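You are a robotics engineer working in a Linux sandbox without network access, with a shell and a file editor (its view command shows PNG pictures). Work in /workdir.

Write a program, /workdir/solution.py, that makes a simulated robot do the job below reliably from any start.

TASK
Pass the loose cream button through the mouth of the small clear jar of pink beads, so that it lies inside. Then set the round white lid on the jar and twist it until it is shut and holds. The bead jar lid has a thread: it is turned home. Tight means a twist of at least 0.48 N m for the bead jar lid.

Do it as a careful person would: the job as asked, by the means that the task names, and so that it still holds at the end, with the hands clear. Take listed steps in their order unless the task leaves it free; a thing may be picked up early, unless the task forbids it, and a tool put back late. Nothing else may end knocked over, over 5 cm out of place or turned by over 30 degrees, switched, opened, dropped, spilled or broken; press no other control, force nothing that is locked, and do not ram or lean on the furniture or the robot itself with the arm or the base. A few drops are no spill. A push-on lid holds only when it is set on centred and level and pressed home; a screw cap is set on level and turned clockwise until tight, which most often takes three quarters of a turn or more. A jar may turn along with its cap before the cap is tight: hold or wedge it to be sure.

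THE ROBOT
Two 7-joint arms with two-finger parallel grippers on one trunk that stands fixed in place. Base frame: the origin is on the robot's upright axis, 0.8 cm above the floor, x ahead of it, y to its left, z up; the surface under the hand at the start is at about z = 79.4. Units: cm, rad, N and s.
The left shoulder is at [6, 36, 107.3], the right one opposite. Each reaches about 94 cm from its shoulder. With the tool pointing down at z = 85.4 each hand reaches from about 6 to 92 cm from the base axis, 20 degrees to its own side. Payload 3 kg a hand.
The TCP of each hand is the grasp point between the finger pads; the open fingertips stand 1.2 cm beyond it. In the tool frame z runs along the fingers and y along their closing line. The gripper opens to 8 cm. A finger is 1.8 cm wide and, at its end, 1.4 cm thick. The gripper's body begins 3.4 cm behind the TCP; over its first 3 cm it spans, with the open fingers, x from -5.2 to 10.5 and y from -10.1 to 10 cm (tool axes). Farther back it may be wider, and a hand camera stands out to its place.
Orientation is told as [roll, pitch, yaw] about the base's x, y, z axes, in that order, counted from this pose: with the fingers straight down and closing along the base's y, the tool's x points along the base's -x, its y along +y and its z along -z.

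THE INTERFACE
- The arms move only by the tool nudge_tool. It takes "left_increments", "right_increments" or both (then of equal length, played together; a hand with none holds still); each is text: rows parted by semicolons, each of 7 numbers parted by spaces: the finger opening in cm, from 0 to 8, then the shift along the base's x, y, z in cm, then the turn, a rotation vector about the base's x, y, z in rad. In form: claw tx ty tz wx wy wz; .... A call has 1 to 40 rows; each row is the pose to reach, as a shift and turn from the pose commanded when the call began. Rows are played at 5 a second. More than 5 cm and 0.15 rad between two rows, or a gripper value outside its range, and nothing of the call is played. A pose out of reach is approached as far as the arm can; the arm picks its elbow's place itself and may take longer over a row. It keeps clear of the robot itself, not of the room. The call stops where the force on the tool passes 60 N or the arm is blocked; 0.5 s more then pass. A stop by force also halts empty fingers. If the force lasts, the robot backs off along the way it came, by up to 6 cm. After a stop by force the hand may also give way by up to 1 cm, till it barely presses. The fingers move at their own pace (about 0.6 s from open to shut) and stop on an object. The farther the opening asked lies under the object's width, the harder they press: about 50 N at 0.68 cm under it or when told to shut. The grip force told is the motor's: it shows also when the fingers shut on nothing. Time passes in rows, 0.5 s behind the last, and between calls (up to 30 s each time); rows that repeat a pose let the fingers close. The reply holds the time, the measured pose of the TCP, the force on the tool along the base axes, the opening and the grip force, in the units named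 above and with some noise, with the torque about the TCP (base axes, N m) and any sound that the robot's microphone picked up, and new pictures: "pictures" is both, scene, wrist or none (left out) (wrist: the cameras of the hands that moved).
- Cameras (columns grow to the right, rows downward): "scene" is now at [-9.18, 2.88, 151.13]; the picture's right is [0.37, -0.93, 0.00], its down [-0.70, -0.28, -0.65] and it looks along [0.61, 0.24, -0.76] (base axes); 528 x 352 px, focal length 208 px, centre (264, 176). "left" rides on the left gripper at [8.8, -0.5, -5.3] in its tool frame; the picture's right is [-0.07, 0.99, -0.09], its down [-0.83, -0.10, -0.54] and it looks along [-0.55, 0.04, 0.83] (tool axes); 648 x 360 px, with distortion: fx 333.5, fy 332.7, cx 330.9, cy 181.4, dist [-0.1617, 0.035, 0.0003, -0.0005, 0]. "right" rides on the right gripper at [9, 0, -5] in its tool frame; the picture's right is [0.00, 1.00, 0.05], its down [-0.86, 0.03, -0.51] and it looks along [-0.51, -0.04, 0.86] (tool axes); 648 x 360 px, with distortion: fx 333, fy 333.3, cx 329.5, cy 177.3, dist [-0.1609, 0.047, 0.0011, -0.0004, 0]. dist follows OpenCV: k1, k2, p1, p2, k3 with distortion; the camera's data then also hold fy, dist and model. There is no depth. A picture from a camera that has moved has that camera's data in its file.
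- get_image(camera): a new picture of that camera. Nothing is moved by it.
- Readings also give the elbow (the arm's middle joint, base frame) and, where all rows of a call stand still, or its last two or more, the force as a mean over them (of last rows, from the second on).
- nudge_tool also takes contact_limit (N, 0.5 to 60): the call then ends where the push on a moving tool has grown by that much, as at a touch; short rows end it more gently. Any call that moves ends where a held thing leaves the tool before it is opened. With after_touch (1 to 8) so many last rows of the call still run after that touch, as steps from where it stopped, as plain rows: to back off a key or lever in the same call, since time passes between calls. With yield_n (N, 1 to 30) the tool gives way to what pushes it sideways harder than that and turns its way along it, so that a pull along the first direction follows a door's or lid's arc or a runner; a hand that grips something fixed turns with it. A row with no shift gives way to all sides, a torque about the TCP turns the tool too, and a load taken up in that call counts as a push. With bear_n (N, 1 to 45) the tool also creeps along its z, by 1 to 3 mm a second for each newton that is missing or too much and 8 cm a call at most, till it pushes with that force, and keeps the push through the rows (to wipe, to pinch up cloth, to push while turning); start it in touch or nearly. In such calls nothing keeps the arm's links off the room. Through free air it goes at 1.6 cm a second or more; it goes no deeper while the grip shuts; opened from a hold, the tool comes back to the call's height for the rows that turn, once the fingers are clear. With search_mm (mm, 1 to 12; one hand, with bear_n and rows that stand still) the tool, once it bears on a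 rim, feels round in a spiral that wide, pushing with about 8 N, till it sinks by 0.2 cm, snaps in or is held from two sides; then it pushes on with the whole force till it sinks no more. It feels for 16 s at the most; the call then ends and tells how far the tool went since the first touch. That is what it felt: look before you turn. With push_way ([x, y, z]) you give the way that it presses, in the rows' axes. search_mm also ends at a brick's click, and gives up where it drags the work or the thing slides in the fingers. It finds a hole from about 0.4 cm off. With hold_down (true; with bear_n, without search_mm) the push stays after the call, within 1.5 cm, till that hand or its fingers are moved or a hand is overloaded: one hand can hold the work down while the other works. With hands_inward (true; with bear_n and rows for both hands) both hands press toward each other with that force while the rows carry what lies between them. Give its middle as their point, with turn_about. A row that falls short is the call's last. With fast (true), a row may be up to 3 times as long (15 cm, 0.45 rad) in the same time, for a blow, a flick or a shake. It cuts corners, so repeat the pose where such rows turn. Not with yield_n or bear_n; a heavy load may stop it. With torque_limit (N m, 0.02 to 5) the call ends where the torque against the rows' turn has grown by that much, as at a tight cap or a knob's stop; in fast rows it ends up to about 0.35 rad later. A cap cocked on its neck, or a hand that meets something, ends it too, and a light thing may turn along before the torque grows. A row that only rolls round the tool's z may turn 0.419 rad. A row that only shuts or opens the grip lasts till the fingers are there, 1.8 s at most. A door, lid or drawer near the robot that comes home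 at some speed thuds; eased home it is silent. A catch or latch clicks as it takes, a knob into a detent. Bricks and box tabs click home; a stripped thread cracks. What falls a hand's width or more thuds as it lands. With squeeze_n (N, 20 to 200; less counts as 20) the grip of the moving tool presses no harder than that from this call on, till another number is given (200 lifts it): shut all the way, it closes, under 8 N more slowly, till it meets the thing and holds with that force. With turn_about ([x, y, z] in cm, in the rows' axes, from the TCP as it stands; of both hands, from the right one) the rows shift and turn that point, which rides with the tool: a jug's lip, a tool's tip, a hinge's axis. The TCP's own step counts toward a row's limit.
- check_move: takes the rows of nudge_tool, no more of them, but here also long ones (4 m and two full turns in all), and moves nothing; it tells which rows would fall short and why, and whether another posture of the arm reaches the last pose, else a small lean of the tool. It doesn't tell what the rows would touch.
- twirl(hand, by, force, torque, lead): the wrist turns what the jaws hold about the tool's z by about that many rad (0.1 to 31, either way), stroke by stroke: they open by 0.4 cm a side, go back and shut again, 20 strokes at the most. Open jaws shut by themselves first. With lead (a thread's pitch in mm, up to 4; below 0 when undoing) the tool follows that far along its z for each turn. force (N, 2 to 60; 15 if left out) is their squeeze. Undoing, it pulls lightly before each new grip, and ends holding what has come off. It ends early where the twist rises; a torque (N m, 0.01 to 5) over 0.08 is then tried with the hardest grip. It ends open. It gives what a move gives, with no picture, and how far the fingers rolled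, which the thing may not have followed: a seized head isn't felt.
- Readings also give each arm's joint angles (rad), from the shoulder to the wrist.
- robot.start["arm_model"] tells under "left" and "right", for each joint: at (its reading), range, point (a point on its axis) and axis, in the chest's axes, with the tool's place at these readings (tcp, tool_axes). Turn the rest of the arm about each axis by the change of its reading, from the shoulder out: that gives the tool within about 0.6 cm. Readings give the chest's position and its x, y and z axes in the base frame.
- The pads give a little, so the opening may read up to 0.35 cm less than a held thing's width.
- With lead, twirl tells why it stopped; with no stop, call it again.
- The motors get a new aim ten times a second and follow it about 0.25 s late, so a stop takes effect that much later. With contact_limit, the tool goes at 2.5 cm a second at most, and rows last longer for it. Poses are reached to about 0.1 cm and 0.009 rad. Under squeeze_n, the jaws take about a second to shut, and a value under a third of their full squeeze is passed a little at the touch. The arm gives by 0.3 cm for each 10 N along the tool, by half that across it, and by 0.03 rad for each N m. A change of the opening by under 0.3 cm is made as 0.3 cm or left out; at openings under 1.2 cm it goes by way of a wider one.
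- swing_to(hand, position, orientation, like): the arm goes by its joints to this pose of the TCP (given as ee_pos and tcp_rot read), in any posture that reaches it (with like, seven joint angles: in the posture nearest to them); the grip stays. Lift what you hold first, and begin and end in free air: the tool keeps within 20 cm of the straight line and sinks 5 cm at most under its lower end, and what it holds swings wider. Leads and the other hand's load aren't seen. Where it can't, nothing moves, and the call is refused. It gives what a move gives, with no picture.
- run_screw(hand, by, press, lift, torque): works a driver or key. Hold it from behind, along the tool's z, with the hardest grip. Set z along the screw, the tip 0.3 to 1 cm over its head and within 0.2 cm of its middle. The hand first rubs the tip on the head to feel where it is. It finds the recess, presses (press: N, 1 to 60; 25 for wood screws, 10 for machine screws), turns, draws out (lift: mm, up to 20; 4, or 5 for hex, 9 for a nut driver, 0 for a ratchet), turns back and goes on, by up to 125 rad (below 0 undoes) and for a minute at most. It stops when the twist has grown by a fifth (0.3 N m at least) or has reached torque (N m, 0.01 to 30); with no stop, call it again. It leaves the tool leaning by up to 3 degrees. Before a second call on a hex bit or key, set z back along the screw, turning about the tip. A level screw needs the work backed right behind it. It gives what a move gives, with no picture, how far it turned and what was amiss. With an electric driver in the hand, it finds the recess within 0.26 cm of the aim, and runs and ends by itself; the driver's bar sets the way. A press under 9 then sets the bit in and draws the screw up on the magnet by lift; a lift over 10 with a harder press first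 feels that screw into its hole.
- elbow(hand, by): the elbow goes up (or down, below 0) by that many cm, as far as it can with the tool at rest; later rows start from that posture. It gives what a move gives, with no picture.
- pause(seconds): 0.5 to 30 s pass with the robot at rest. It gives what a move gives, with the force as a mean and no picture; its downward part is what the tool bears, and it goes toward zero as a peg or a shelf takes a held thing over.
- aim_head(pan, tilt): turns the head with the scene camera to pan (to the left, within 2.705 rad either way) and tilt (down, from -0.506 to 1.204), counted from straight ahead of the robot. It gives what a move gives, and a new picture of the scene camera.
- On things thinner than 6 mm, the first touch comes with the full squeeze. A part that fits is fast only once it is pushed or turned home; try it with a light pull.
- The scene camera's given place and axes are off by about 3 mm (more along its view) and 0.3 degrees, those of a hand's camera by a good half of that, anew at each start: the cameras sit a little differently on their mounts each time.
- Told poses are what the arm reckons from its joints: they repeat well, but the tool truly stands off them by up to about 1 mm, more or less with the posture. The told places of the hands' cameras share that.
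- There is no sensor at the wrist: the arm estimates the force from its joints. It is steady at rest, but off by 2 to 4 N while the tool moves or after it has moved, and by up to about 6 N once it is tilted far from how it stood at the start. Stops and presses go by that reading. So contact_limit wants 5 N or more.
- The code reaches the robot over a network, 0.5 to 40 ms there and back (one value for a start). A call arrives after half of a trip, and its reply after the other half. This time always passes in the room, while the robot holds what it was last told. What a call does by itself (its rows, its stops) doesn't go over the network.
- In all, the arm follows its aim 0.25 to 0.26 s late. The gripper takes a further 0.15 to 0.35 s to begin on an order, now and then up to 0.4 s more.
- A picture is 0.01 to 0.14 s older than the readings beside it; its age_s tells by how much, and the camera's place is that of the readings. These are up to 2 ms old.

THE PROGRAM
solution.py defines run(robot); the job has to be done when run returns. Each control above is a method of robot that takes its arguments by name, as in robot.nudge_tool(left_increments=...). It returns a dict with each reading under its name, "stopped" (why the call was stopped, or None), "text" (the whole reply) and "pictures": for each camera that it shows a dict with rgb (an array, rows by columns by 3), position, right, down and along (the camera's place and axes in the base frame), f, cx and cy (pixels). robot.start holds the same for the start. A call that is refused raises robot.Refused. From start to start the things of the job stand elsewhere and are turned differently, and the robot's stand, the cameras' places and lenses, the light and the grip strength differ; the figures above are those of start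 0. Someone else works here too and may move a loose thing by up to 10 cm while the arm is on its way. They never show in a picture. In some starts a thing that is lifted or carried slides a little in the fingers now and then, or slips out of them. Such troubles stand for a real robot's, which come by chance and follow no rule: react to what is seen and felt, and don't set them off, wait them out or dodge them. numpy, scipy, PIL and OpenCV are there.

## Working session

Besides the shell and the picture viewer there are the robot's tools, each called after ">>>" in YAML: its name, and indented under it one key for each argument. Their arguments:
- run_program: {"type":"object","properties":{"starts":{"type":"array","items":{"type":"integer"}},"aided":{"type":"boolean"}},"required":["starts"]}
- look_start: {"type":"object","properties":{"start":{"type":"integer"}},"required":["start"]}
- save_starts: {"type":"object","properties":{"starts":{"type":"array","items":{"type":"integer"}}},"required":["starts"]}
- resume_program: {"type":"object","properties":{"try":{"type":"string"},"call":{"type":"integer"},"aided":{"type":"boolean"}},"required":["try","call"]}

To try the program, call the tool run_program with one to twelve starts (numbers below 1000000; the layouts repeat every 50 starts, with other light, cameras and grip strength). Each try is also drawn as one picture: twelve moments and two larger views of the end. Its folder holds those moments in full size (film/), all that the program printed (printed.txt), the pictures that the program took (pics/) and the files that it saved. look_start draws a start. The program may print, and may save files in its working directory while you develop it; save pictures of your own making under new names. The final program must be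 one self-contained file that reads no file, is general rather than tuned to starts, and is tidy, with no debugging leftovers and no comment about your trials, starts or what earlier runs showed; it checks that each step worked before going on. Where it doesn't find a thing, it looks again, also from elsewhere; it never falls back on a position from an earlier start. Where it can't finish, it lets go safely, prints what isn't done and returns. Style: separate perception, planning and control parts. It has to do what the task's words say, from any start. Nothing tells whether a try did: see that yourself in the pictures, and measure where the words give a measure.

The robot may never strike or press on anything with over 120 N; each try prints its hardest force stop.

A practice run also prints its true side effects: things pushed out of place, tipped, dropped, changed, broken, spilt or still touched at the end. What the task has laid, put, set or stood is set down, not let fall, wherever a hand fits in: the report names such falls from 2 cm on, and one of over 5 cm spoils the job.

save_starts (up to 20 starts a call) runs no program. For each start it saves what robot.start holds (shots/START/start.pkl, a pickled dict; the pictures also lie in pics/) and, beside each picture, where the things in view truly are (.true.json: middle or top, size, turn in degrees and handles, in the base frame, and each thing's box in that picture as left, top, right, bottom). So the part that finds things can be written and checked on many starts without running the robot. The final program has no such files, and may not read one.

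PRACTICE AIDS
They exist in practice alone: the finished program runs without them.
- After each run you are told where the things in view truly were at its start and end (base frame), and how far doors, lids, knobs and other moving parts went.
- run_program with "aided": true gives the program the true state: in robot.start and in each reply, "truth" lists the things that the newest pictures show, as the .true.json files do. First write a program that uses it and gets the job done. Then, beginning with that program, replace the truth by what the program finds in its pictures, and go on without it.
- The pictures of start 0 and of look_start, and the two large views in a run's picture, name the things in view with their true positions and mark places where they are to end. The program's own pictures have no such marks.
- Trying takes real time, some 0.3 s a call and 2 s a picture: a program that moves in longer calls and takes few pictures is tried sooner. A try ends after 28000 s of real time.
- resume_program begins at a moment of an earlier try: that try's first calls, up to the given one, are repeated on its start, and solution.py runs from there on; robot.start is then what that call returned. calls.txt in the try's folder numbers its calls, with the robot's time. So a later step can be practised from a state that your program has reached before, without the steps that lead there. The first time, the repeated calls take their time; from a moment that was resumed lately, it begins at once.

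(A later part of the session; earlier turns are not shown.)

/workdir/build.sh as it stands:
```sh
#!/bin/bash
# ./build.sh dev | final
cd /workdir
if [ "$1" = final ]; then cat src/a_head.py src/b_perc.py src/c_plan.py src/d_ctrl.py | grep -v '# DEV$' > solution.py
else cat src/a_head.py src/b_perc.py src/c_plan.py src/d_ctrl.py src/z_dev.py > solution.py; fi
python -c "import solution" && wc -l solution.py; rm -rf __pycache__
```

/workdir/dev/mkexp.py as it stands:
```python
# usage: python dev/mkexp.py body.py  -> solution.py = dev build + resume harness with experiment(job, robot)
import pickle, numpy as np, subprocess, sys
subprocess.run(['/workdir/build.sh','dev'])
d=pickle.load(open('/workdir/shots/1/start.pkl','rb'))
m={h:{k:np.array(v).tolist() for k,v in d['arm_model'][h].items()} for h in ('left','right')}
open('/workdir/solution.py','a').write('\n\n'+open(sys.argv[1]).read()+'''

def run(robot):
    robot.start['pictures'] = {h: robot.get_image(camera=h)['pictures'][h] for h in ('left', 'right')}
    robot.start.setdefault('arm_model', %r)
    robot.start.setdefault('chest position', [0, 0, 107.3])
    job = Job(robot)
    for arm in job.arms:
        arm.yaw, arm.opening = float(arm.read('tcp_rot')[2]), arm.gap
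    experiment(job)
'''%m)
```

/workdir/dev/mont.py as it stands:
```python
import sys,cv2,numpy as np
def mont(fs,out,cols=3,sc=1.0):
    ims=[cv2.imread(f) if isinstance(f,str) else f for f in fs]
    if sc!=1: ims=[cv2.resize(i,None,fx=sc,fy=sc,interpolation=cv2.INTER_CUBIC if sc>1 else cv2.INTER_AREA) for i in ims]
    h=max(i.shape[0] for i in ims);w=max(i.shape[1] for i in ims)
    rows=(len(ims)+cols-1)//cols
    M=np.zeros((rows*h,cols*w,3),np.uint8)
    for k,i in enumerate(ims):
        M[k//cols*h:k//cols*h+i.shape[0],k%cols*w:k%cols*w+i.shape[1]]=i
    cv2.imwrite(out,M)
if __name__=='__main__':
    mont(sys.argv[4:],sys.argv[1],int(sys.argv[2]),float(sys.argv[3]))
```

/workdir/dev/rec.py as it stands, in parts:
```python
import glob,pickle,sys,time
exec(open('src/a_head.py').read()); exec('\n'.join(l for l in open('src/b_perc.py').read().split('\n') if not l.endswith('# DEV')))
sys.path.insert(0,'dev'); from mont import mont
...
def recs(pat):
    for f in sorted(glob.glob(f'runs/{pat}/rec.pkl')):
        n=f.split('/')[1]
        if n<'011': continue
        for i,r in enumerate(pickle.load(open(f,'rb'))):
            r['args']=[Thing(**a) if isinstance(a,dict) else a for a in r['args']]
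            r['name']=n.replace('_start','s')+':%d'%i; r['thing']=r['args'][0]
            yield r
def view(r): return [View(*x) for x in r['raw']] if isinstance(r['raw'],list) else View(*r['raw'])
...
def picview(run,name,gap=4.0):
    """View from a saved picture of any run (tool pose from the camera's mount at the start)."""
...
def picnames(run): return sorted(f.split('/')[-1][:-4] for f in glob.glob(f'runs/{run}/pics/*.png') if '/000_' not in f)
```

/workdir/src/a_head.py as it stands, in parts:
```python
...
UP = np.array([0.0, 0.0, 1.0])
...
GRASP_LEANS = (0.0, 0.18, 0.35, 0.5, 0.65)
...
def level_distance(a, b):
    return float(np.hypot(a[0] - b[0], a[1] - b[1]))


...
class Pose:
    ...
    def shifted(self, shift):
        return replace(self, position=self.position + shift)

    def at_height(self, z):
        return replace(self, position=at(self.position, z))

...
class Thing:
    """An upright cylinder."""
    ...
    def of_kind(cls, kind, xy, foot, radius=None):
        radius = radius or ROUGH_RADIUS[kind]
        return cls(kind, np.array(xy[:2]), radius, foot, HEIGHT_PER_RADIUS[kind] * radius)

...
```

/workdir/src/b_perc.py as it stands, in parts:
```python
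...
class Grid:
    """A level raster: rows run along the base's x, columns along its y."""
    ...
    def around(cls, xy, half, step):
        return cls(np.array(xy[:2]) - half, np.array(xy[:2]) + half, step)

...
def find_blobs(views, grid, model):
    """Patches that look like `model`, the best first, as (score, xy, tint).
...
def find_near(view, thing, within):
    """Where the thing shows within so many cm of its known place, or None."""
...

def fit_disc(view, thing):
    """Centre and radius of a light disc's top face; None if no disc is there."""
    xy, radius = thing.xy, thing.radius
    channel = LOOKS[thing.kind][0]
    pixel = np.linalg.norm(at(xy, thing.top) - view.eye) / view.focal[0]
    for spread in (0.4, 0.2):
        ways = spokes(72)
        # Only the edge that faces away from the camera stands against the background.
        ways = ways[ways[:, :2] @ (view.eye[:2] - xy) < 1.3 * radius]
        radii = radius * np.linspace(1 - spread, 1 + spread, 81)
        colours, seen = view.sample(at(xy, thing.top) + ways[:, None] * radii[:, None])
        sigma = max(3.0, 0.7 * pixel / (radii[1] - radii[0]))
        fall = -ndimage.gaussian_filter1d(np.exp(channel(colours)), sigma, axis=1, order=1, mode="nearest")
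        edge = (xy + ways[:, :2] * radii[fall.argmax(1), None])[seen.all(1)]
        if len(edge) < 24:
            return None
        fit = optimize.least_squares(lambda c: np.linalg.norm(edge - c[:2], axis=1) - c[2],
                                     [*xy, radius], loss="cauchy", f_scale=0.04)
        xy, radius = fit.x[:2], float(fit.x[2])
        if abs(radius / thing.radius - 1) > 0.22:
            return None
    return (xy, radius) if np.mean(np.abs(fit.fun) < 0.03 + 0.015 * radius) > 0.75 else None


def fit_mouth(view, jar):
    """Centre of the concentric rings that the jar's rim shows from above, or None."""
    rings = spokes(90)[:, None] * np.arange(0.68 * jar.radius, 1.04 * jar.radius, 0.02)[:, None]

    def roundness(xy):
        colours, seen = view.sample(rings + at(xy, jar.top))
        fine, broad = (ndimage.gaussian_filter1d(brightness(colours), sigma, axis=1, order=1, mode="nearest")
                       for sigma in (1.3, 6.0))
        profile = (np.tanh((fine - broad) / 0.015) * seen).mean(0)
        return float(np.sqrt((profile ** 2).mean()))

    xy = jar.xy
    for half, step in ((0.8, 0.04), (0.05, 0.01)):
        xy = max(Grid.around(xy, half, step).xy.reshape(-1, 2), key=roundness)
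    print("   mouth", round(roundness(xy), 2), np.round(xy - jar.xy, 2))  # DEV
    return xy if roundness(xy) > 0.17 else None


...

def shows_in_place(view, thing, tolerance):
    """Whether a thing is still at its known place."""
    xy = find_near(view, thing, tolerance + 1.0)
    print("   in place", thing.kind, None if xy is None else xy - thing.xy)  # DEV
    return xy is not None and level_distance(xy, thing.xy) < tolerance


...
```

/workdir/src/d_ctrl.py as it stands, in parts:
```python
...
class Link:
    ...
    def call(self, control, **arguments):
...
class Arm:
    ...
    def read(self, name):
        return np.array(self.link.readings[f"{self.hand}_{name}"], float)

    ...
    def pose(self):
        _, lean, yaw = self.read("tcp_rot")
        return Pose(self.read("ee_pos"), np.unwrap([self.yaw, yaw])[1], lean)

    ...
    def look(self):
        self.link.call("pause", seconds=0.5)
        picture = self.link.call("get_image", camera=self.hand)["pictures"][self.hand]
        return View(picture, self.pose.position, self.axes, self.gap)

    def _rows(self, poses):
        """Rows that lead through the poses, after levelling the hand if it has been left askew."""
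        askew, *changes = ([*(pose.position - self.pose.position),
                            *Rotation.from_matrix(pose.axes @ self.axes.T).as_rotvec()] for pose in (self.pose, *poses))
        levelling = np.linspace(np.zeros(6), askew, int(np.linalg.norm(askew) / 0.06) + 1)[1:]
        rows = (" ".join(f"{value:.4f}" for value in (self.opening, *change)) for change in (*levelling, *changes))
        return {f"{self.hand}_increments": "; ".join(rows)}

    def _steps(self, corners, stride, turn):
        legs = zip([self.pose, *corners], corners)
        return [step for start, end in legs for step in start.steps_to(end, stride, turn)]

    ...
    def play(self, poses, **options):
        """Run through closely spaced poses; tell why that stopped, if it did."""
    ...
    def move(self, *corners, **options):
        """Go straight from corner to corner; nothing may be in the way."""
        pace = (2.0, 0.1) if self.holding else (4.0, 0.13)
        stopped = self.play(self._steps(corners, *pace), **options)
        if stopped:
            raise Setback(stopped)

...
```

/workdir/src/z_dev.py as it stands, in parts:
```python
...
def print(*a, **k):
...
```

```bash
cd /workdir; for s in 46 47 48; do echo == $s; python - <<EOF
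exec(open('dev/rec.py').read())
run='048_start$s'
print([(k,tuple(np.round(picview(run,k).eye).astype(int))) for k in picnames(run)[:24]])
EOF
head -110 runs/048_start$s/calls.txt | awk '{printf "%s:%s:%s ", $1,$2,substr($4,1,2)}'; echo; done
```

```text
== 46
[('008_left', (30, 42, 122)), ('011_right', (30, -42, 122)), ('015_left', (30, 15, 122)), ('018_right', (30, -15, 122)), ('022_right', (48, -48, 122)), ('025_left', (48, 2, 122)), ('029_left', (48, 30, 122)), ('032_right', (48, -24, 122)), ('041_left', (64, -6, 99)), ('051_right', (64, -6, 99)), ('056_right', (64, -6, 99)), ('062_right', (64, 15, 99)), ('071_right', (62, 8, 88)), ('078_right', (64, -6, 99)), ('084_right', (65, 16, 99)), ('087_right', (64, 16, 106)), ('097_left', (64, -6, 99)), ('107_right', (64, -6, 99)), ('117_left', (64, -6, 99)), ('127_right', (64, -6, 99)), ('137_left', (64, -6, 99)), ('146_right', (64, -6, 99)), ('156_left', (64, -6, 99)), ('165_right', (64, -6, 99))]
1:1.2:nu 2:3.4:sw 3:4.3:nu 4:6.0:sw 5:6.9:nu 6:8.0:pa 7:8.0:ge 8:9.7:nu 9:10.7:pa 10:10.7:ge 11:12.6:nu 12:13.6:pa 13:13.7:ge 14:15.6:nu 15:16.6:pa 16:16.6:ge 17:19.9:nu 18:20.9:pa 19:20.9:ge 20:22.7:nu 21:23.7:pa 22:23.7:ge 23:25.6:nu 24:26.7:pa 25:26.7:ge 26:29.2:nu 27:30.2:pa 28:30.2:ge 29:45.8:nu 30:48.0:sw 31:48.0:ch 32:48.1:ch 33:51.2:nu 34:52.2:pa 35:52.2:ge 36:55.7:nu 37:58.5:nu 38:61.3:sw 39:61.3:ch 40:61.3:ch 41:65.2:nu 42:66.2:pa 43:66.2:ge 44:71.8:nu 45:73.7:nu 46:74.7:pa 47:74.7:ge 48:75.8:ch 49:75.8:ch 50:77.9:nu 51:78.9:pa 52:79.0:ge 53:80.5:nu 54:80.6:ch 55:83.1:nu 56:86.7:nu 57:87.5:nu 58:88.6:pa 59:88.6:ge 60:88.8:ch 61:88.8:ch 62:93.3:nu 63:94.2:nu 64:95.3:pa 65:95.3:ge 66:96.3:ch 67:96.3:ch 68:98.4:nu 69:99.4:pa 70:99.5:ge 71:100.9:nu 72:101.9:pa 73:101.9:ge 74:103.4:nu 75:106.4:nu 76:110.2:sw 77:110.2:ch 78:110.2:ch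 79:114.7:nu 80:115.8:pa 81:115.8:ge 82:119.6:nu 83:121.6:nu 84:124.4:sw 85:124.4:ch 86:124.4:ch 87:128.9:nu 88:129.9:pa 89:129.9:ge 90:130.9:ch 91:131.0:ch 92:133.4:nu 93:136.3:sw 94:136.3:ch 95:136.3:ch 96:140.8:nu 97:141.9:pa 98:141.9:ge 99:145.6:nu 100:147.6:nu 101:150.3:sw 102:150.3:ch 103:150.4:ch 104:154.8:nu 105:155.9:pa 106:155.9:ge 107:156.8:ch 108:156.8:ch 109:158.6:nu 110:161.0:sw 
== 47
[('008_right', (30, -42, 122)), ('011_left', (30, 42, 122)), ('015_right', (30, -15, 122)), ('018_left', (30, 15, 122)), ('022_right', (48, -48, 122)), ('025_left', (48, 2, 122)), ('029_left', (48, 30, 122)), ('032_right', (48, -24, 122)), ('041_left', (61, 26, 91)), ('046_left', (61, 26, 91)), ('052_left', (54, 22, 91)), ('063_left', (46, 23, 80)), ('069_left', (62, 26, 91)), ('074_left', (54, 22, 91)), ('078_left', (54, 22, 98)), ('081_left', (56, 13, 91)), ('093_left', (62, 26, 91)), ('098_left', (56, 12, 91)), ('110_left', (62, 26, 91)), ('115_left', (56, 12, 91)), ('127_left', (62, 26, 91)), ('132_left', (56, 12, 91)), ('144_left', (61, 26, 91)), ('149_left', (56, 12, 91))]
1:1.3:nu 2:3.0:sw 3:4.3:nu 4:6.3:sw 5:7.2:nu 6:8.2:pa 7:8.2:ge 8:9.3:nu 9:10.3:pa 10:10.3:ge 11:12.9:nu 12:13.9:pa 13:13.9:ge 14:16.6:nu 15:17.6:pa 16:17.6:ge 17:20.9:nu 18:21.9:pa 19:21.9:ge 20:23.6:nu 21:24.6:pa 22:24.6:ge 23:27.3:nu 24:28.3:pa 25:28.3:ge 26:30.8:nu 27:31.8:pa 28:31.8:ge 29:48.6:nu 30:50.8:sw 31:50.8:ch 32:50.8:ch 33:53.9:nu 34:54.9:pa 35:54.9:ge 36:60.4:nu 37:62.3:nu 38:63.3:pa 39:63.3:ge 40:64.3:ch 41:64.3:ch 42:65.8:nu 43:66.8:pa 44:66.8:ge 45:68.3:nu 46:68.4:ch 47:71.9:nu 48:75.5:nu 49:76.2:nu 50:77.0:nu 51:77.7:nu 52:78.7:pa 53:78.7:ge 54:78.8:ch 55:78.8:ch 56:82.6:nu 57:83.6:pa 58:83.6:ge 59:84.6:ch 60:84.6:ch 61:85.9:nu 62:86.9:pa 63:86.9:ge 64:88.5:nu 65:89.5:pa 66:89.5:ge 67:91.2:nu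 68:92.2:pa 69:92.2:ge 70:93.4:nu 71:95.2:nu 72:98.1:sw 73:98.1:ch 74:98.1:ch 75:98.2:ch 76:98.2:ch 77:101.6:nu 78:102.6:pa 79:102.6:ge 80:103.5:ch 81:103.5:ch 82:105.4:nu 83:106.4:pa 84:106.4:ge 85:107.6:nu 86:109.3:nu 87:112.0:sw 88:112.0:ch 89:112.0:ch 90:112.2:ch 91:112.2:ch 92:116.3:nu 93:117.3:pa 94:117.3:ge 95:118.2:ch 96:118.2:ch 97:120.0:nu 98:121.0:pa 99:121.0:ge 100:122.1:nu 101:124.6:nu 102:127.3:sw 103:127.3:ch 104:127.3:ch 105:127.5:ch 106:127.5:ch 107:131.6:nu 108:132.6:pa 109:132.6:ge 110:133.6:ch 
== 48
[('008_right', (30, -42, 122)), ('011_left', (30, 42, 122)), ('015_right', (30, -15, 122)), ('018_left', (30, 15, 122)), ('022_right', (48, -48, 122)), ('025_left', (48, 2, 122)), ('029_left', (48, 30, 122)), ('032_right', (48, -24, 122)), ('041_left', (49, 6, 102)), ('046_left', (48, 6, 102)), ('052_left', (41, 24, 102)), ('059_left', (33, 27, 90)), ('066_left', (48, 6, 102)), ('072_left', (41, 24, 102)), ('083_left', (33, 27, 91)), ('091_left', (48, 6, 102)), ('096_left', (41, 24, 102)), ('107_left', (35, 30, 90)), ('118_left', (48, 6, 102)), ('126_left', (43, -1, 97)), ('136_left', (48, 6, 102)), ('138_left', (48, 6, 102)), ('146_right', (51, -15, 102)), ('151_right', (51, -15, 102))]
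1:1.2:nu 2:2.9:sw 3:3.6:nu 4:5.5:sw 5:6.8:nu 6:7.8:pa 7:7.8:ge 8:9.0:nu 9:10.0:pa 10:10.0:ge 11:11.9:nu 12:12.9:pa 13:12.9:ge 14:14.8:nu 15:15.8:pa 16:15.8:ge 17:18.4:nu 18:19.4:pa 19:19.4:ge 20:21.1:nu 21:22.1:pa 22:22.1:ge 23:24.0:nu 24:25.0:pa 25:25.0:ge 26:26.9:nu 27:27.9:pa 28:27.9:ge 29:41.6:nu 30:43.8:sw 31:43.8:ch 32:43.8:ch 33:46.4:nu 34:47.4:pa 35:47.4:ge 36:53.0:nu 37:54.9:nu 38:55.9:pa 39:55.9:ge 40:56.9:ch 41:57.0:ch 42:58.9:nu 43:59.9:pa 44:59.9:ge 45:61.4:nu 46:61.4:ch 47:64.8:nu 48:68.3:nu 49:69.3:pa 50:69.3:ge 51:72.9:nu 52:73.0:ch 53:73.0:ch 54:76.5:nu 55:77.5:pa 56:77.5:ge 57:78.5:ch 58:78.5:ch 59:80.6:nu 60:81.6:pa 61:81.6:ge 62:82.8:nu 63:82.8:ch 64:86.1:nu 65:89.7:nu 66:90.4:nu 67:91.1:nu 68:91.8:nu 69:92.8:pa 70:92.8:ge 71:96.4:nu 72:96.5:ch 73:96.5:ch 74:100.8:nu 75:101.8:pa 76:101.8:ge 77:102.8:ch 78:102.8:ch 79:104.7:nu 80:105.7:pa 81:105.8:ge 82:106.9:nu 83:106.9:ch 84:109.6:nu 85:113.2:nu 86:113.9:nu 87:114.6:nu 88:115.3:nu 89:116.3:pa 90:116.3:ge 91:120.0:nu 92:120.8:nu 93:123.5:nu 94:123.5:ch 95:123.5:ch 96:128.1:nu 97:129.6:nu 98:130.6:pa 99:130.6:ge 100:133.4:nu 101:134.5:nu 102:135.2:nu 103:135.9:nu 104:136.6:nu 105:137.6:pa 106:137.6:ge 107:140.2:nu 108:140.9:nu 109:142.4:nu 110:142.4:ch 
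```

View /workdir/runs/048_start48/film.png

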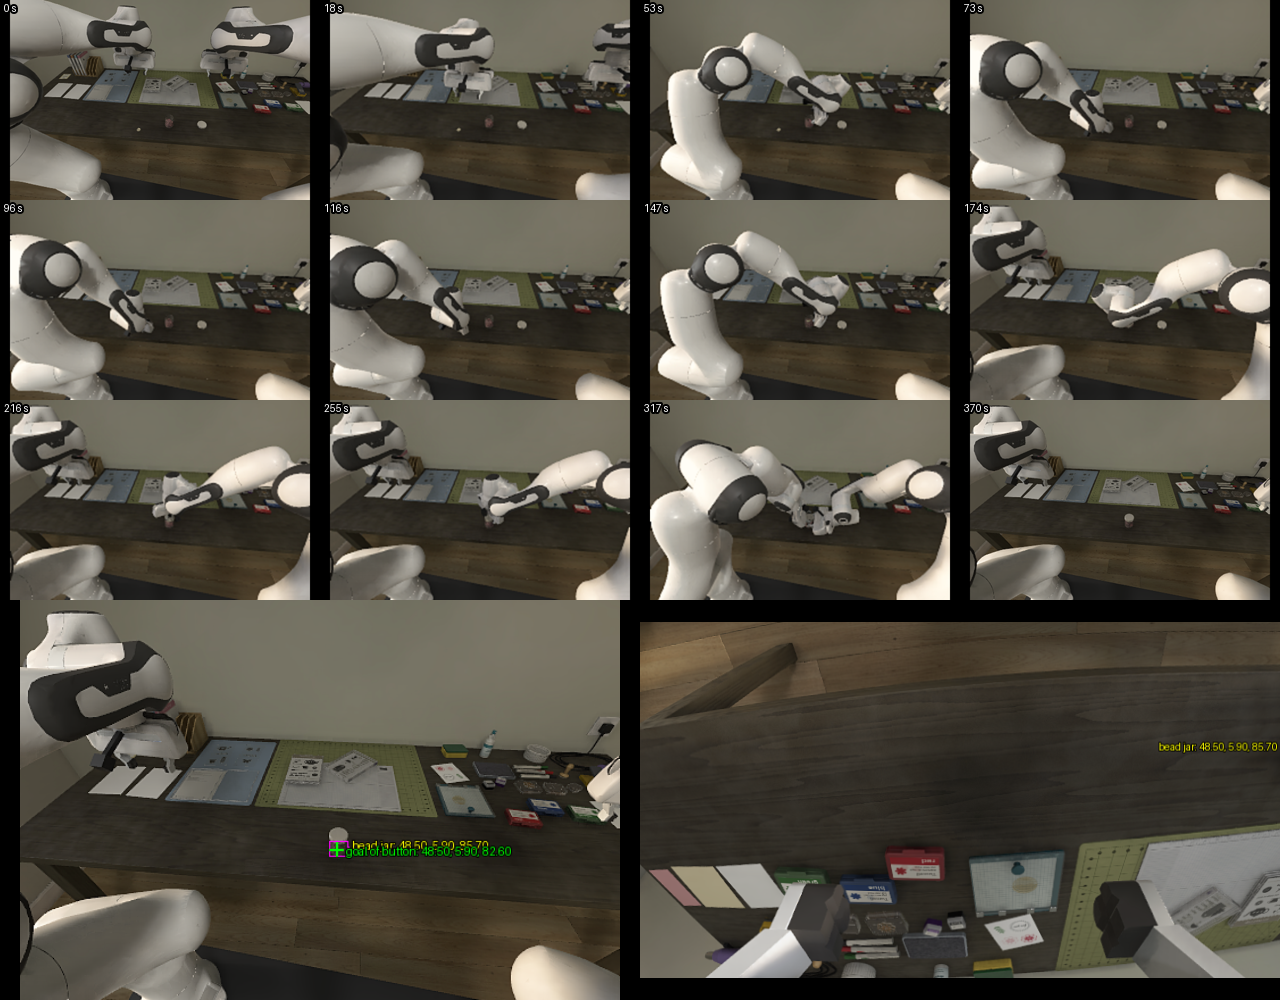

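View /workdir/runs/048_start46/film.png

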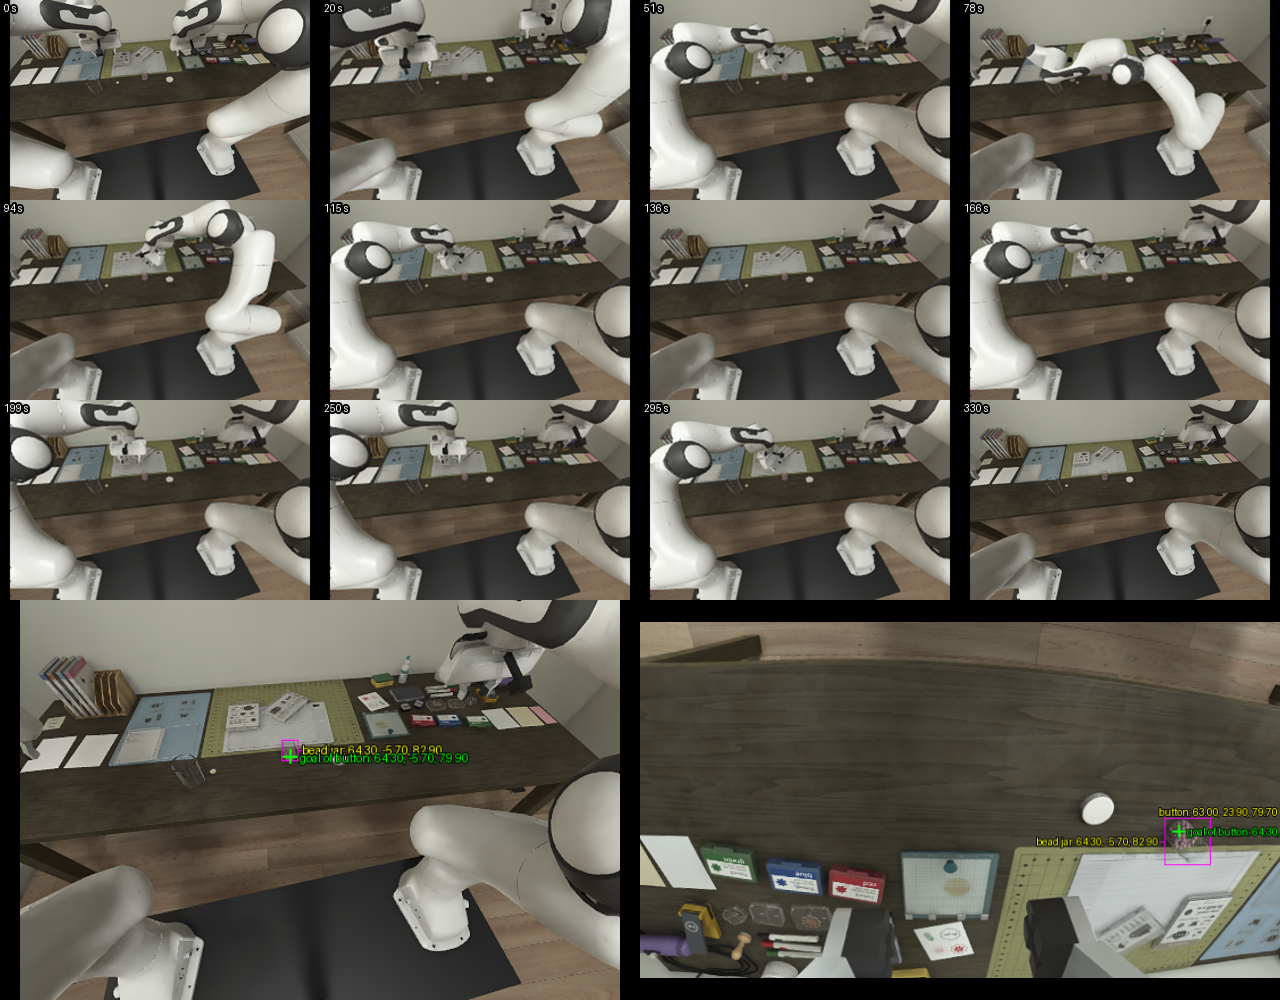

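```bash
cd /workdir
cat > dev/e4.py <<'EOF'
def experiment(job):
    arm = job.arms[0]; arm.opening = round(arm.gap, 1)
    start = arm.pose
    print('hover', start, arm.read('joint angles'), arm.read('contact_force'), arm.read('elbow'))
    r = arm.link.call('nudge_tool', **arm._rows(arm._steps([start.shifted(-4.3 * UP)], 0.15, 0.1)[:20]), contact_limit=6)
    print('text', r['text'][:900])
    arm.look(); print('truth', DEV_TRUTH.get('button'))
    arm.move(start)
    for k in range(14):
        s = arm.play([start.shifted(-(1.2 + 0.1 * k) * UP)], contact_limit=10)
        print('step', arm.pose.position, arm.read('contact_force'), arm.read('ft_torque'), arm.gap, s)
        if s or abs(arm.read('contact_force')[2]) > 12: break
    arm.look()
EOF
python dev/mkexp.py dev/e4.py
```

```text
1660 solution.py
```

>>> resume_program:
  try: "048_start48"
  call: 50
  aided: true

```text
start 48: the program ran to its end; ended at 84 s after 18 calls; force stops 0; side effects: none; picture: runs/049_start48/film.png
truly, at the start (base frame, cm): bead jar top [48.4, 5.7, 82.6], turned 2.0 degrees; bead jar middle [48.4, 5.7, 85.7], turned 2.0 degrees; bead jar lid middle [51.7, -15.0, 82.8], turned -56.0 degrees
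truly, at the end (base frame, cm): button middle [41.3, 23.8, 82.4], turned -21.0 degrees; bead jar top [48.4, 5.7, 82.6], turned 2.0 degrees; bead jar middle [48.4, 5.7, 85.7], turned 2.0 degrees; bead jar lid middle [51.7, -15.0, 82.8], turned -56.0 degrees; garden stamp case middle [74.2, 50.9, 82.8], turned -84.0 degrees; grid paper pad middle [82.5, 9.3, 82.6], turned -85.0 degrees
truly, parts that move: red ink pad lid turns from 0 (shut) to 118 (open) degrees: -0 at the start, -0 to -0 on the way, -0 at the end; stamp positioner lid turns from 0 (shut) to 174 (open) degrees: -0 at the start, -0 to -0 on the way, -0 at the end; blue ink pad lid turns from 0 (shut) to 118 (open) degrees: -0 at the start, -0 to -0 on the way, -0 at the end; tea stamp case lid turns from 0 (shut) to 90 (open) degrees: -0 at the start, -0 to -0 on the way, -0 at the end; tea stamp case sleeve turns from 0 (shut) to 5 (open) degrees: -0 at the start, -0 to -0 on the way, -0 at the end; month stamp case spine turns from 0 (shut) to 90 (open) degrees: -0 at the start, -0 to -0 on the way, -0 at the end; tea stamp case spine turns from 0 (shut) to 90 (open) degrees: -0 at the start, -0 to -0 on the way, -0 at the end
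hover Pose(position=array([41.23, 23.76, 85.45]), yaw=-0.337, lean=-0.005) [-0.34 -0.04  0.7   2.81  0.08  0.36 -0.06] [ 1.1 -1.3  3.1] [ 12.39  32.69 139.1 ]
text clock: 73.1
left_ee_pos: [41.24, 23.78, 83.41]
left_tcp_rot: [0.0, -0.005, -0.337]
left_contact_force: [-0.1, -1.7, 0.5]
left_ft_torque: [0.29, -0.07, 0.14]
left_finger_gap: 4.0
left_grasp_force: 0.0
left_joint angles: [-0.363, 0.054, 0.667, 2.81, -0.117, 0.286, 0.08]
left_elbow: [15.5, 34.12, 138.49]
right_ee_pos: [36.03, -48.02, 118.01]
right_tcp_rot: [0.003, 0.0, -0.002]
right_contact_force: [1.0, -0.4, 0.1]
right_ft_torque: [-0.03, 0.11, 0.15]
right_finger_gap: 7.99
right_grasp_force: 0.1
right_joint angles: [-0.375, -0.754, -0.005, 2.466, -0.002, 1.429, -0.377]
right_elbow: [-8.6, -30.3, 135.99]
left joints allow a turn about the tool's z of: [4.363, -1.92]
chest position: [-0.01, 0.0, 107.29]
chest axes: [[1.0, 0.0, 0.0], [0.0, 1.0, 0.0], [0.0, 0.0, 1.0]]
head pan, tilt: [0.173, 0.71]
stopped in row 16 (left hand): the force on the tool changed by as much as was asked; the commande
truth {'name': 'button', 'centre': [41.3, 23.8, 82.4], 'size': [2.4, 2.3, 0.4], 'yaw': -21.0, 'tilt': 0, 'foot_top_z': [82.2, 82.6]}
step [41.23 23.71 84.32] [ 0.6 -2.7  1.4] [ 0.34 -0.03 -0.11] 4.0 None
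step [41.18 23.8  84.1 ] [-0.9  0.   2.1] [ 0.04 -0.08 -0.09] 4.0 None
step [41.32 23.73 84.12] [-0.6  0.   2. ] [-0.02 -0.06 -0.05] 4.0 None
step [41.18 23.81 83.85] [ 0.  -1.3  0.4] [-0.01 -0.02  0.05] 4.0 None
step [41.21 23.7  83.89] [-0.7 -1.1  1.8] [ 0.01 -0.1   0.06] 4.0 None
step [41.29 23.81 83.77] [-1.1 -1.2  0.6] [0.15 0.05 0.05] 4.0 None
step [41.24 23.76 83.62] [ 0.  -0.3  1. ] [-0.03  0.24  0.19] 4.0 None
step [41.24 23.73 83.58] [-1.3 -1.1  1.6] [ 0.09 -0.01  0.09] 4.0 None
step [41.13 23.76 83.48] [ 0.2 -0.6  1.2] [0.07 0.   0.1 ] 4.0 None
step [41.29 23.74 83.4 ] [ 1.  -0.6  2.4] [-0.04 -0.06  0.08] 4.0 stopped in row 1 (left hand): the force on the tool changed by as much as was asked; the commanded pose now lies on the row's line, as far along as the tool got
```

```bash
cd /workdir && cat > dev/e4.py <<'EOF'
def experiment(job):
    arm = job.arms[0]; arm.opening = round(arm.gap, 1)
    start = replace(arm.pose, lean=0.0)
    for stride in (0.15, 0.15, 0.15, 0.15, 0.15, 0.07, 0.07, 0.07, 0.07):
        s = arm.play(arm._steps([start.shifted(-4.3 * UP)], stride, 0.1), contact_limit=6)
        print('touch', stride, arm.pose.position, arm.read('contact_force'), arm.read('joint angles')[3], s[:90])
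        arm.move(start)
    arm.move(start.shifted(-1.7 * UP))
    for depth in (0.1, 0.2, 0.3):
        goal = start.at_height(83.4 - depth)
        s = arm.play(arm._steps([goal], 0.04, 0.1) + [goal] * 3)
        print('press', depth, arm.pose.position, arm.read('contact_force'), s)
        arm.move(start.shifted(-1.4 * UP)); arm.move(start.shifted(-1.7 * UP))
        if s: break
EOF
python dev/mkexp.py dev/e4.py
```

```text
1660 solution.py
```

>>> resume_program:
  try: "048_start48"
  call: 50
  aided: true

```text
start 48: the program ran to its end; ended at 143 s after 36 calls; force stops 0; side effects: none; picture: runs/050_start48/film.png
truly, at the start (base frame, cm): bead jar top [48.4, 5.7, 82.6], turned 2.0 degrees; bead jar middle [48.4, 5.7, 85.7], turned 2.0 degrees; bead jar lid middle [51.7, -15.0, 82.8], turned -56.0 degrees
truly, at the end (base frame, cm): button middle [41.3, 23.8, 82.4], turned -21.0 degrees; bead jar top [48.4, 5.7, 82.6], turned 2.0 degrees; bead jar middle [48.4, 5.7, 85.7], turned 2.0 degrees; bead jar lid middle [51.7, -15.0, 82.8], turned -56.0 degrees; garden stamp case middle [74.2, 50.9, 82.8], turned -84.0 degrees; grid paper pad middle [82.5, 9.3, 82.6], turned -85.0 degrees
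touch 0.15 [41.25 23.77 83.4 ] [-0.1 -1.7  0.5] 2.81 stopped in row 16 (left hand): the force on the tool changed by as much as was asked; the 
touch 0.15 [41.23 23.71 83.4 ] [0.7 0.4 2.4] 2.805 stopped in row 16 (left hand): the force on the tool changed by as much as was asked; the 
touch 0.15 [41.27 23.72 83.4 ] [ 0.5 -0.5  0.1] 2.805 stopped in row 16 (left hand): the force on the tool changed by as much as was asked; the 
touch 0.15 [41.22 23.71 83.4 ] [ 0.2 -1.3  0.8] 2.808 stopped in row 17 (left hand): the force on the tool changed by as much as was asked; the 
touch 0.15 [41.23 23.75 83.39] [ 1.1 -2.2  1.6] 2.808 stopped in row 16 (left hand): the force on the tool changed by as much as was asked; the 
touch 0.07 [41.26 23.74 83.4 ] [-1.2 -0.2  2. ] 2.803 stopped in row 11 (left hand): the force on the tool changed by as much as was asked; the 
touch 0.07 [41.22 23.78 83.41] [-0.1 -0.8  1.7] 2.808 stopped in row 11 (left hand): the force on the tool changed by as much as was asked; the 
touch 0.07 [41.24 23.76 83.43] [ 0.5 -2.8  2.1] 2.81 stopped in row 11 (left hand): the force on the tool changed by as much as was asked; the 
touch 0.07 [41.23 23.69 83.38] [-0.1 -2.7  3.2] 2.806 stopped in row 13 (left hand): the force on the tool changed by as much as was asked; the 
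press 0.1 [41.25 23.74 83.39] [0.6 0.3 6.3] None
press 0.2 [41.24 23.73 83.4 ] [-4.8  2.5 18.8] None
press 0.3 [41.3  23.79 83.4 ] [-4.5  4.1 24.6] None
```

```bash
cd /workdir && cat > dev/e4.py <<'EOF'
def experiment(job):
    arm = job.arms[0]; arm.opening = round(arm.gap, 1)
    print('was', [l for l in job.link.robot.start['text'].split('\n') if not l.startswith(('right', 'chest', 'head', 'truth'))])
    arm.look(); print('truth', DEV_TRUTH.get('button'))
    start = replace(arm.pose, lean=0.0).at_height(85.45)
    arm.move(start)
    for stride in (0.15, 0.15, 0.15, 0.15, 0.3, 0.3, 0.3):
        s = arm.play(arm._steps([start.shifted(-4.3 * UP)], stride, 0.1), contact_limit=6)
        print('touch', stride, arm.pose.position, arm.read('contact_force'), arm.read('joint angles')[3], s[:90])
        arm.move(start)
EOF
python dev/mkexp.py dev/e4.py; python dev/mont.py view/m.png 2 1 runs/048_start48/pics/059_left.png runs/048_start48/pics/083_left.png runs/047_start45/pics/246_right.png runs/047_start45/pics/269_right.png
```

```text
1660 solution.py
```

>>> resume_program:
  try: "048_start48"
  call: 51
  aided: true

```text
start 48: the program ran to its end; ended at 101 s after 19 calls; force stops 4, the hardest at 60 N; side effects: none; picture: runs/051_start48/film.png
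truly, at the start (base frame, cm): bead jar top [48.4, 5.7, 82.6], turned 2.0 degrees; bead jar middle [48.4, 5.7, 85.7], turned 2.0 degrees; bead jar lid middle [51.7, -15.0, 82.8], turned -56.0 degrees
truly, at the end (base frame, cm): button middle [41.3, 23.8, 82.4], turned -21.0 degrees; bead jar top [48.4, 5.7, 82.6], turned 2.0 degrees; bead jar middle [48.4, 5.7, 85.7], turned 2.0 degrees; bead jar lid middle [51.7, -15.0, 82.8], turned -56.0 degrees; grid paper pad middle [82.5, 9.3, 82.6], turned -85.0 degrees
was ['clock: 72.9', 'left_ee_pos: [41.26, 23.78, 83.41]', 'left_tcp_rot: [0.0, -0.005, -0.337]', 'left_contact_force: [0.7, -0.3, 1.6]', 'left_ft_torque: [0.18, 0.08, 0.08]', 'left_finger_gap: 4.0', 'left_grasp_force: 0.0', 'left_joint angles: [-0.361, 0.054, 0.667, 2.81, -0.119, 0.286, 0.082]', 'left_elbow: [15.5, 34.1, 138.5]', "left joints allow a turn about the tool's z of: [4.363, -1.92]", 'stops so far: 1, the hardest at 60 N', 'stopped in row 16 (left hand): the force on the tool passed its limit at 60 N (the readings are from after the stop); the commanded pose is now the measured one']
truth {'name': 'button', 'centre': [41.3, 23.8, 82.4], 'size': [2.4, 2.3, 0.4], 'yaw': -21.0, 'tilt': 0, 'foot_top_z': [82.2, 82.6]}
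touch 0.15 [41.23 23.8  83.4 ] [ 1.  -2.   1.4] 2.806 stopped in row 16 (left hand): the force on the tool passed its limit at 60 N (the reading
touch 0.15 [41.19 23.78 83.42] [ 0.4 -0.1  1.3] 2.81 stopped in row 16 (left hand): the force on the tool passed its limit at 60 N (the reading
touch 0.15 [41.24 23.77 83.42] [ 1.7 -1.9  1.8] 2.805 stopped in row 16 (left hand): the force on the tool changed by as much as was asked; the 
touch 0.15 [41.25 23.77 83.39] [ 0.3 -3.1  4. ] 2.806 stopped in row 16 (left hand): the force on the tool changed by as much as was asked; the 
touch 0.3 [41.29 23.8  83.4 ] [-0.3 -1.9  2. ] 2.805 stopped in row 10 (left hand): the force on the tool changed by as much as was asked; the 
touch 0.3 [41.19 23.75 83.41] [ 0.1 -0.7  1.1] 2.808 stopped in row 10 (left hand): the force on the tool passed its limit at 60 N (the reading
touch 0.3 [41.22 23.78 83.4 ] [ 0.  -0.9  3.7] 2.806 stopped in row 9 (left hand): the force on the tool changed by as much as was asked; the c
```

View /workdir/view/m.png

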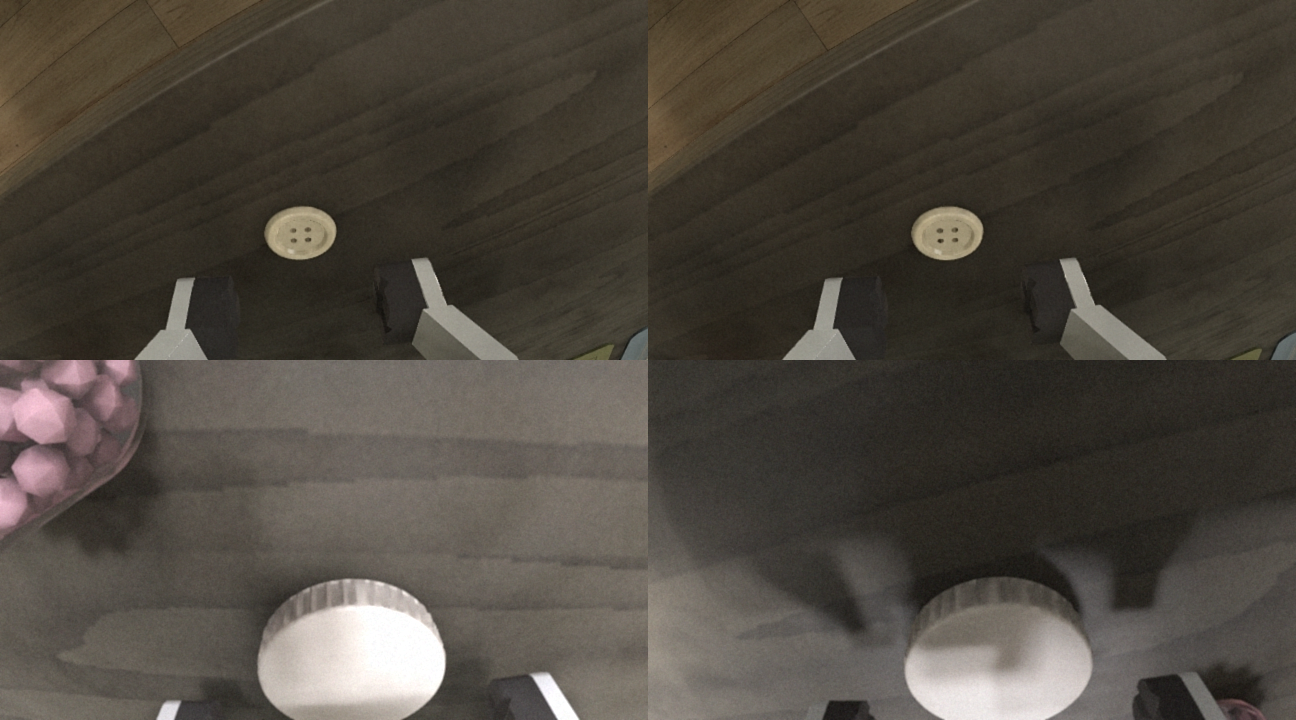

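```bash
cd /workdir && sed -i 's/for stride in (.*):/for stride in (0.06,) * 10 + (0.15,) * 3:/; /print(.was/d; s/s\[:90\]/s[50:75]/' dev/e4.py && python dev/mkexp.py dev/e4.py && cat > dev/t16.py <<'EOF'
exec(open('dev/rec.py').read())
src=open('src/b_perc.py').read(); a=src.index('def fit_disc'); b=src.index('def fit_mouth')
LOG=[]
exec(src[a:b].replace('        if len(edge) < 24:','        LOG.append(len(edge))\n        if len(edge) < 24:').replace('    return (xy, radius) if','    LOG.append(round(float(np.mean(np.abs(fit.fun) < 0.03 + 0.015 * radius)),2))\n    return (xy, radius) if'))
lid=Thing.of_kind('lid',(55.7,-1.7),80.3,2.8)
for k in ('229_right',):
    lid.xy=find_near(picview('047_start45',k,7),lid,2); print(lid.xy)
for k in ('246_right','269_right'):
    LOG.clear(); v=picview('047_start45',k,7.4); print(k,find_near(v,lid,1.8),LOG,[(round(s,2),xy-lid.xy) for s,xy,_ in find_blobs([v],Grid.around(lid.xy,8,0.1),lid)])
out=[]
for r in recs('04[456]_*'):
    if r['f']=='shows_in_place' and r['thing'].kind=='lid':
        v=view(r); t=r['thing']; LOG.clear(); xy=find_near(v,t,1.8)
        if v.eye[2]-t.top<9: out.append((LOG[0],r['name'],round(t.radius,2),list(LOG),None if xy is None else round(level_distance(xy,t.xy),2)))
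for o in sorted(out): print(o[1:])
EOF
python dev/t16.py
```

```text
1660 solution.py
[56.01 -1.53]
246_right [55.91 -1.44] [38, 27, 1.0] [(0.56, array([-1.5 , -0.02]))]
269_right [55.56 -1.94] [31, 27, 1.0] [(0.28, array([ 0.39, -0.46]))]
('046s281:23', 2.81, [42, 46, 1.0], 0.17)
('046s266:23', 2.43, [43, 45, 1.0], 0.46)
('046s279:30', 2.78, [43, 46, 0.98], 0.05)
('044s255:45', 2.76, [44, 45, 1.0], 0.17)
('045s258:45', 2.76, [44, 46, 1.0], 0.12)
('045s271:44', 2.75, [44, 46, 1.0], 0.2)
('045s273:33', 2.41, [44, 44, 1.0], 0.27)
('046s261:23', 2.6, [44, 46, 1.0], 0.2)
('046s284:23', 2.77, [44, 46, 1.0], 0.2)
('046s285:30', 2.41, [44, 44, 1.0], 0.32)
('044s262:45', 2.56, [45, 45, 1.0], 0.39)
('046s265:23', 2.57, [45, 46, 1.0], 0.55)
('046s266:36', 2.44, [45, 45, 1.0], 0.41)
('046s274:31', 2.52, [45, 44, 1.0], 0.21)
('046s276:30', 2.43, [45, 45, 1.0], 0.38)
('046s278:23', 2.69, [45, 45, 1.0], 0.22)
('046s285:38', 2.43, [45, 44, 1.0], 0.17)
('045s264:38', 2.46, [46, 46, 1.0], 0.42)
('046s260:30', 2.74, [46, 45, 1.0], 0.38)
('046s282:23', 2.44, [46, 45, 1.0], 0.26)
('046s278:33', 2.66, [48, 48, 1.0], 0.18)
('046s278:34', 2.66, [48, 48, 1.0], 0.12)
('046s279:38', 2.74, [48, 48, 1.0], 0.2)
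('046s282:29', 2.44, [48, 48, 1.0], 0.04)
('046s282:30', 2.44, [48, 48, 1.0], 0.08)
('046s260:36', 2.75, [49, 48, 1.0], 0.17)
('046s260:37', 2.75, [49, 48, 1.0], 0.13)
('046s279:37', 2.74, [49, 49, 1.0], 0.18)
('046s284:32', 2.76, [49, 48, 1.0], 0.07)
('046s284:33', 2.76, [49, 48, 1.0], 0.11)
('044s255:51', 2.76, [50, 49, 1.0], 0.11)
('044s255:52', 2.76, [50, 49, 0.96], 0.15)
('045s258:51', 2.76, [50, 50, 1.0], 0.27)
('045s258:52', 2.76, [50, 49, 0.98], 0.27)
('045s271:50', 2.72, [50, 50, 1.0], 0.12)
('045s271:51', 2.72, [50, 50, 1.0], 0.13)
```

>>> resume_program:
  try: "048_start48"
  call: 51

```text
start 48: the program ran to its end; ended at 179 s after 41 calls; force stops 2, the hardest at 60 N; side effects: none; picture: runs/052_start48/film.png
truly, at the start (base frame, cm): bead jar top [48.4, 5.7, 82.6], turned 2.0 degrees; bead jar middle [48.4, 5.7, 85.7], turned 2.0 degrees; bead jar lid middle [51.7, -15.0, 82.8], turned -56.0 degrees
truly, at the end (base frame, cm): button middle [41.3, 23.8, 82.4], turned -21.0 degrees; bead jar top [48.4, 5.7, 82.6], turned 2.0 degrees; bead jar middle [48.4, 5.7, 85.7], turned 2.0 degrees; bead jar lid middle [51.7, -15.0, 82.8], turned -56.0 degrees; grid paper pad middle [82.5, 9.3, 82.6], turned -85.0 degrees
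truth None
touch 0.06 [41.26 23.85 83.42] [0.2 0.1 1.5] 2.803 ol changed by as much as 
touch 0.06 [41.24 23.8  83.38] [ 0.6 -1.6  0.7] 2.806 ol changed by as much as 
touch 0.06 [41.22 23.79 83.41] [-0.9  0.3  6. ] 2.806 ol changed by as much as 
touch 0.06 [41.27 23.79 83.41] [ 2.5 -1.3  2.8] 2.81 ol changed by as much as 
touch 0.06 [41.26 23.82 83.41] [ 0.4 -2.7  3.1] 2.803 ol changed by as much as 
touch 0.06 [41.29 23.84 83.42] [ 0.6 -1.1  4.1] 2.805 ol changed by as much as 
touch 0.06 [41.25 23.76 83.4 ] [ 1.1 -0.5  2.9] 2.81 ol changed by as much as 
touch 0.06 [41.23 23.78 83.4 ] [ 1.3 -1.6  3.6] 2.806 ol changed by as much as 
touch 0.06 [41.27 23.8  83.38] [ 0.  -2.4  3.2] 2.806 ol changed by as much as 
touch 0.06 [41.22 23.75 83.38] [ 0.7 -0.3  2.2] 2.805 ol changed by as much as 
touch 0.15 [41.24 23.8  83.4 ] [ 0.4 -1.2  1.8] 2.806 ol passed its limit at 60
touch 0.15 [41.25 23.75 83.4 ] [ 1.1 -0.5  2.4] 2.805 ol changed by as much as 
touch 0.15 [41.26 23.76 83.4 ] [ 0.3 -1.1  2.4] 2.805 ol changed by as much as
```

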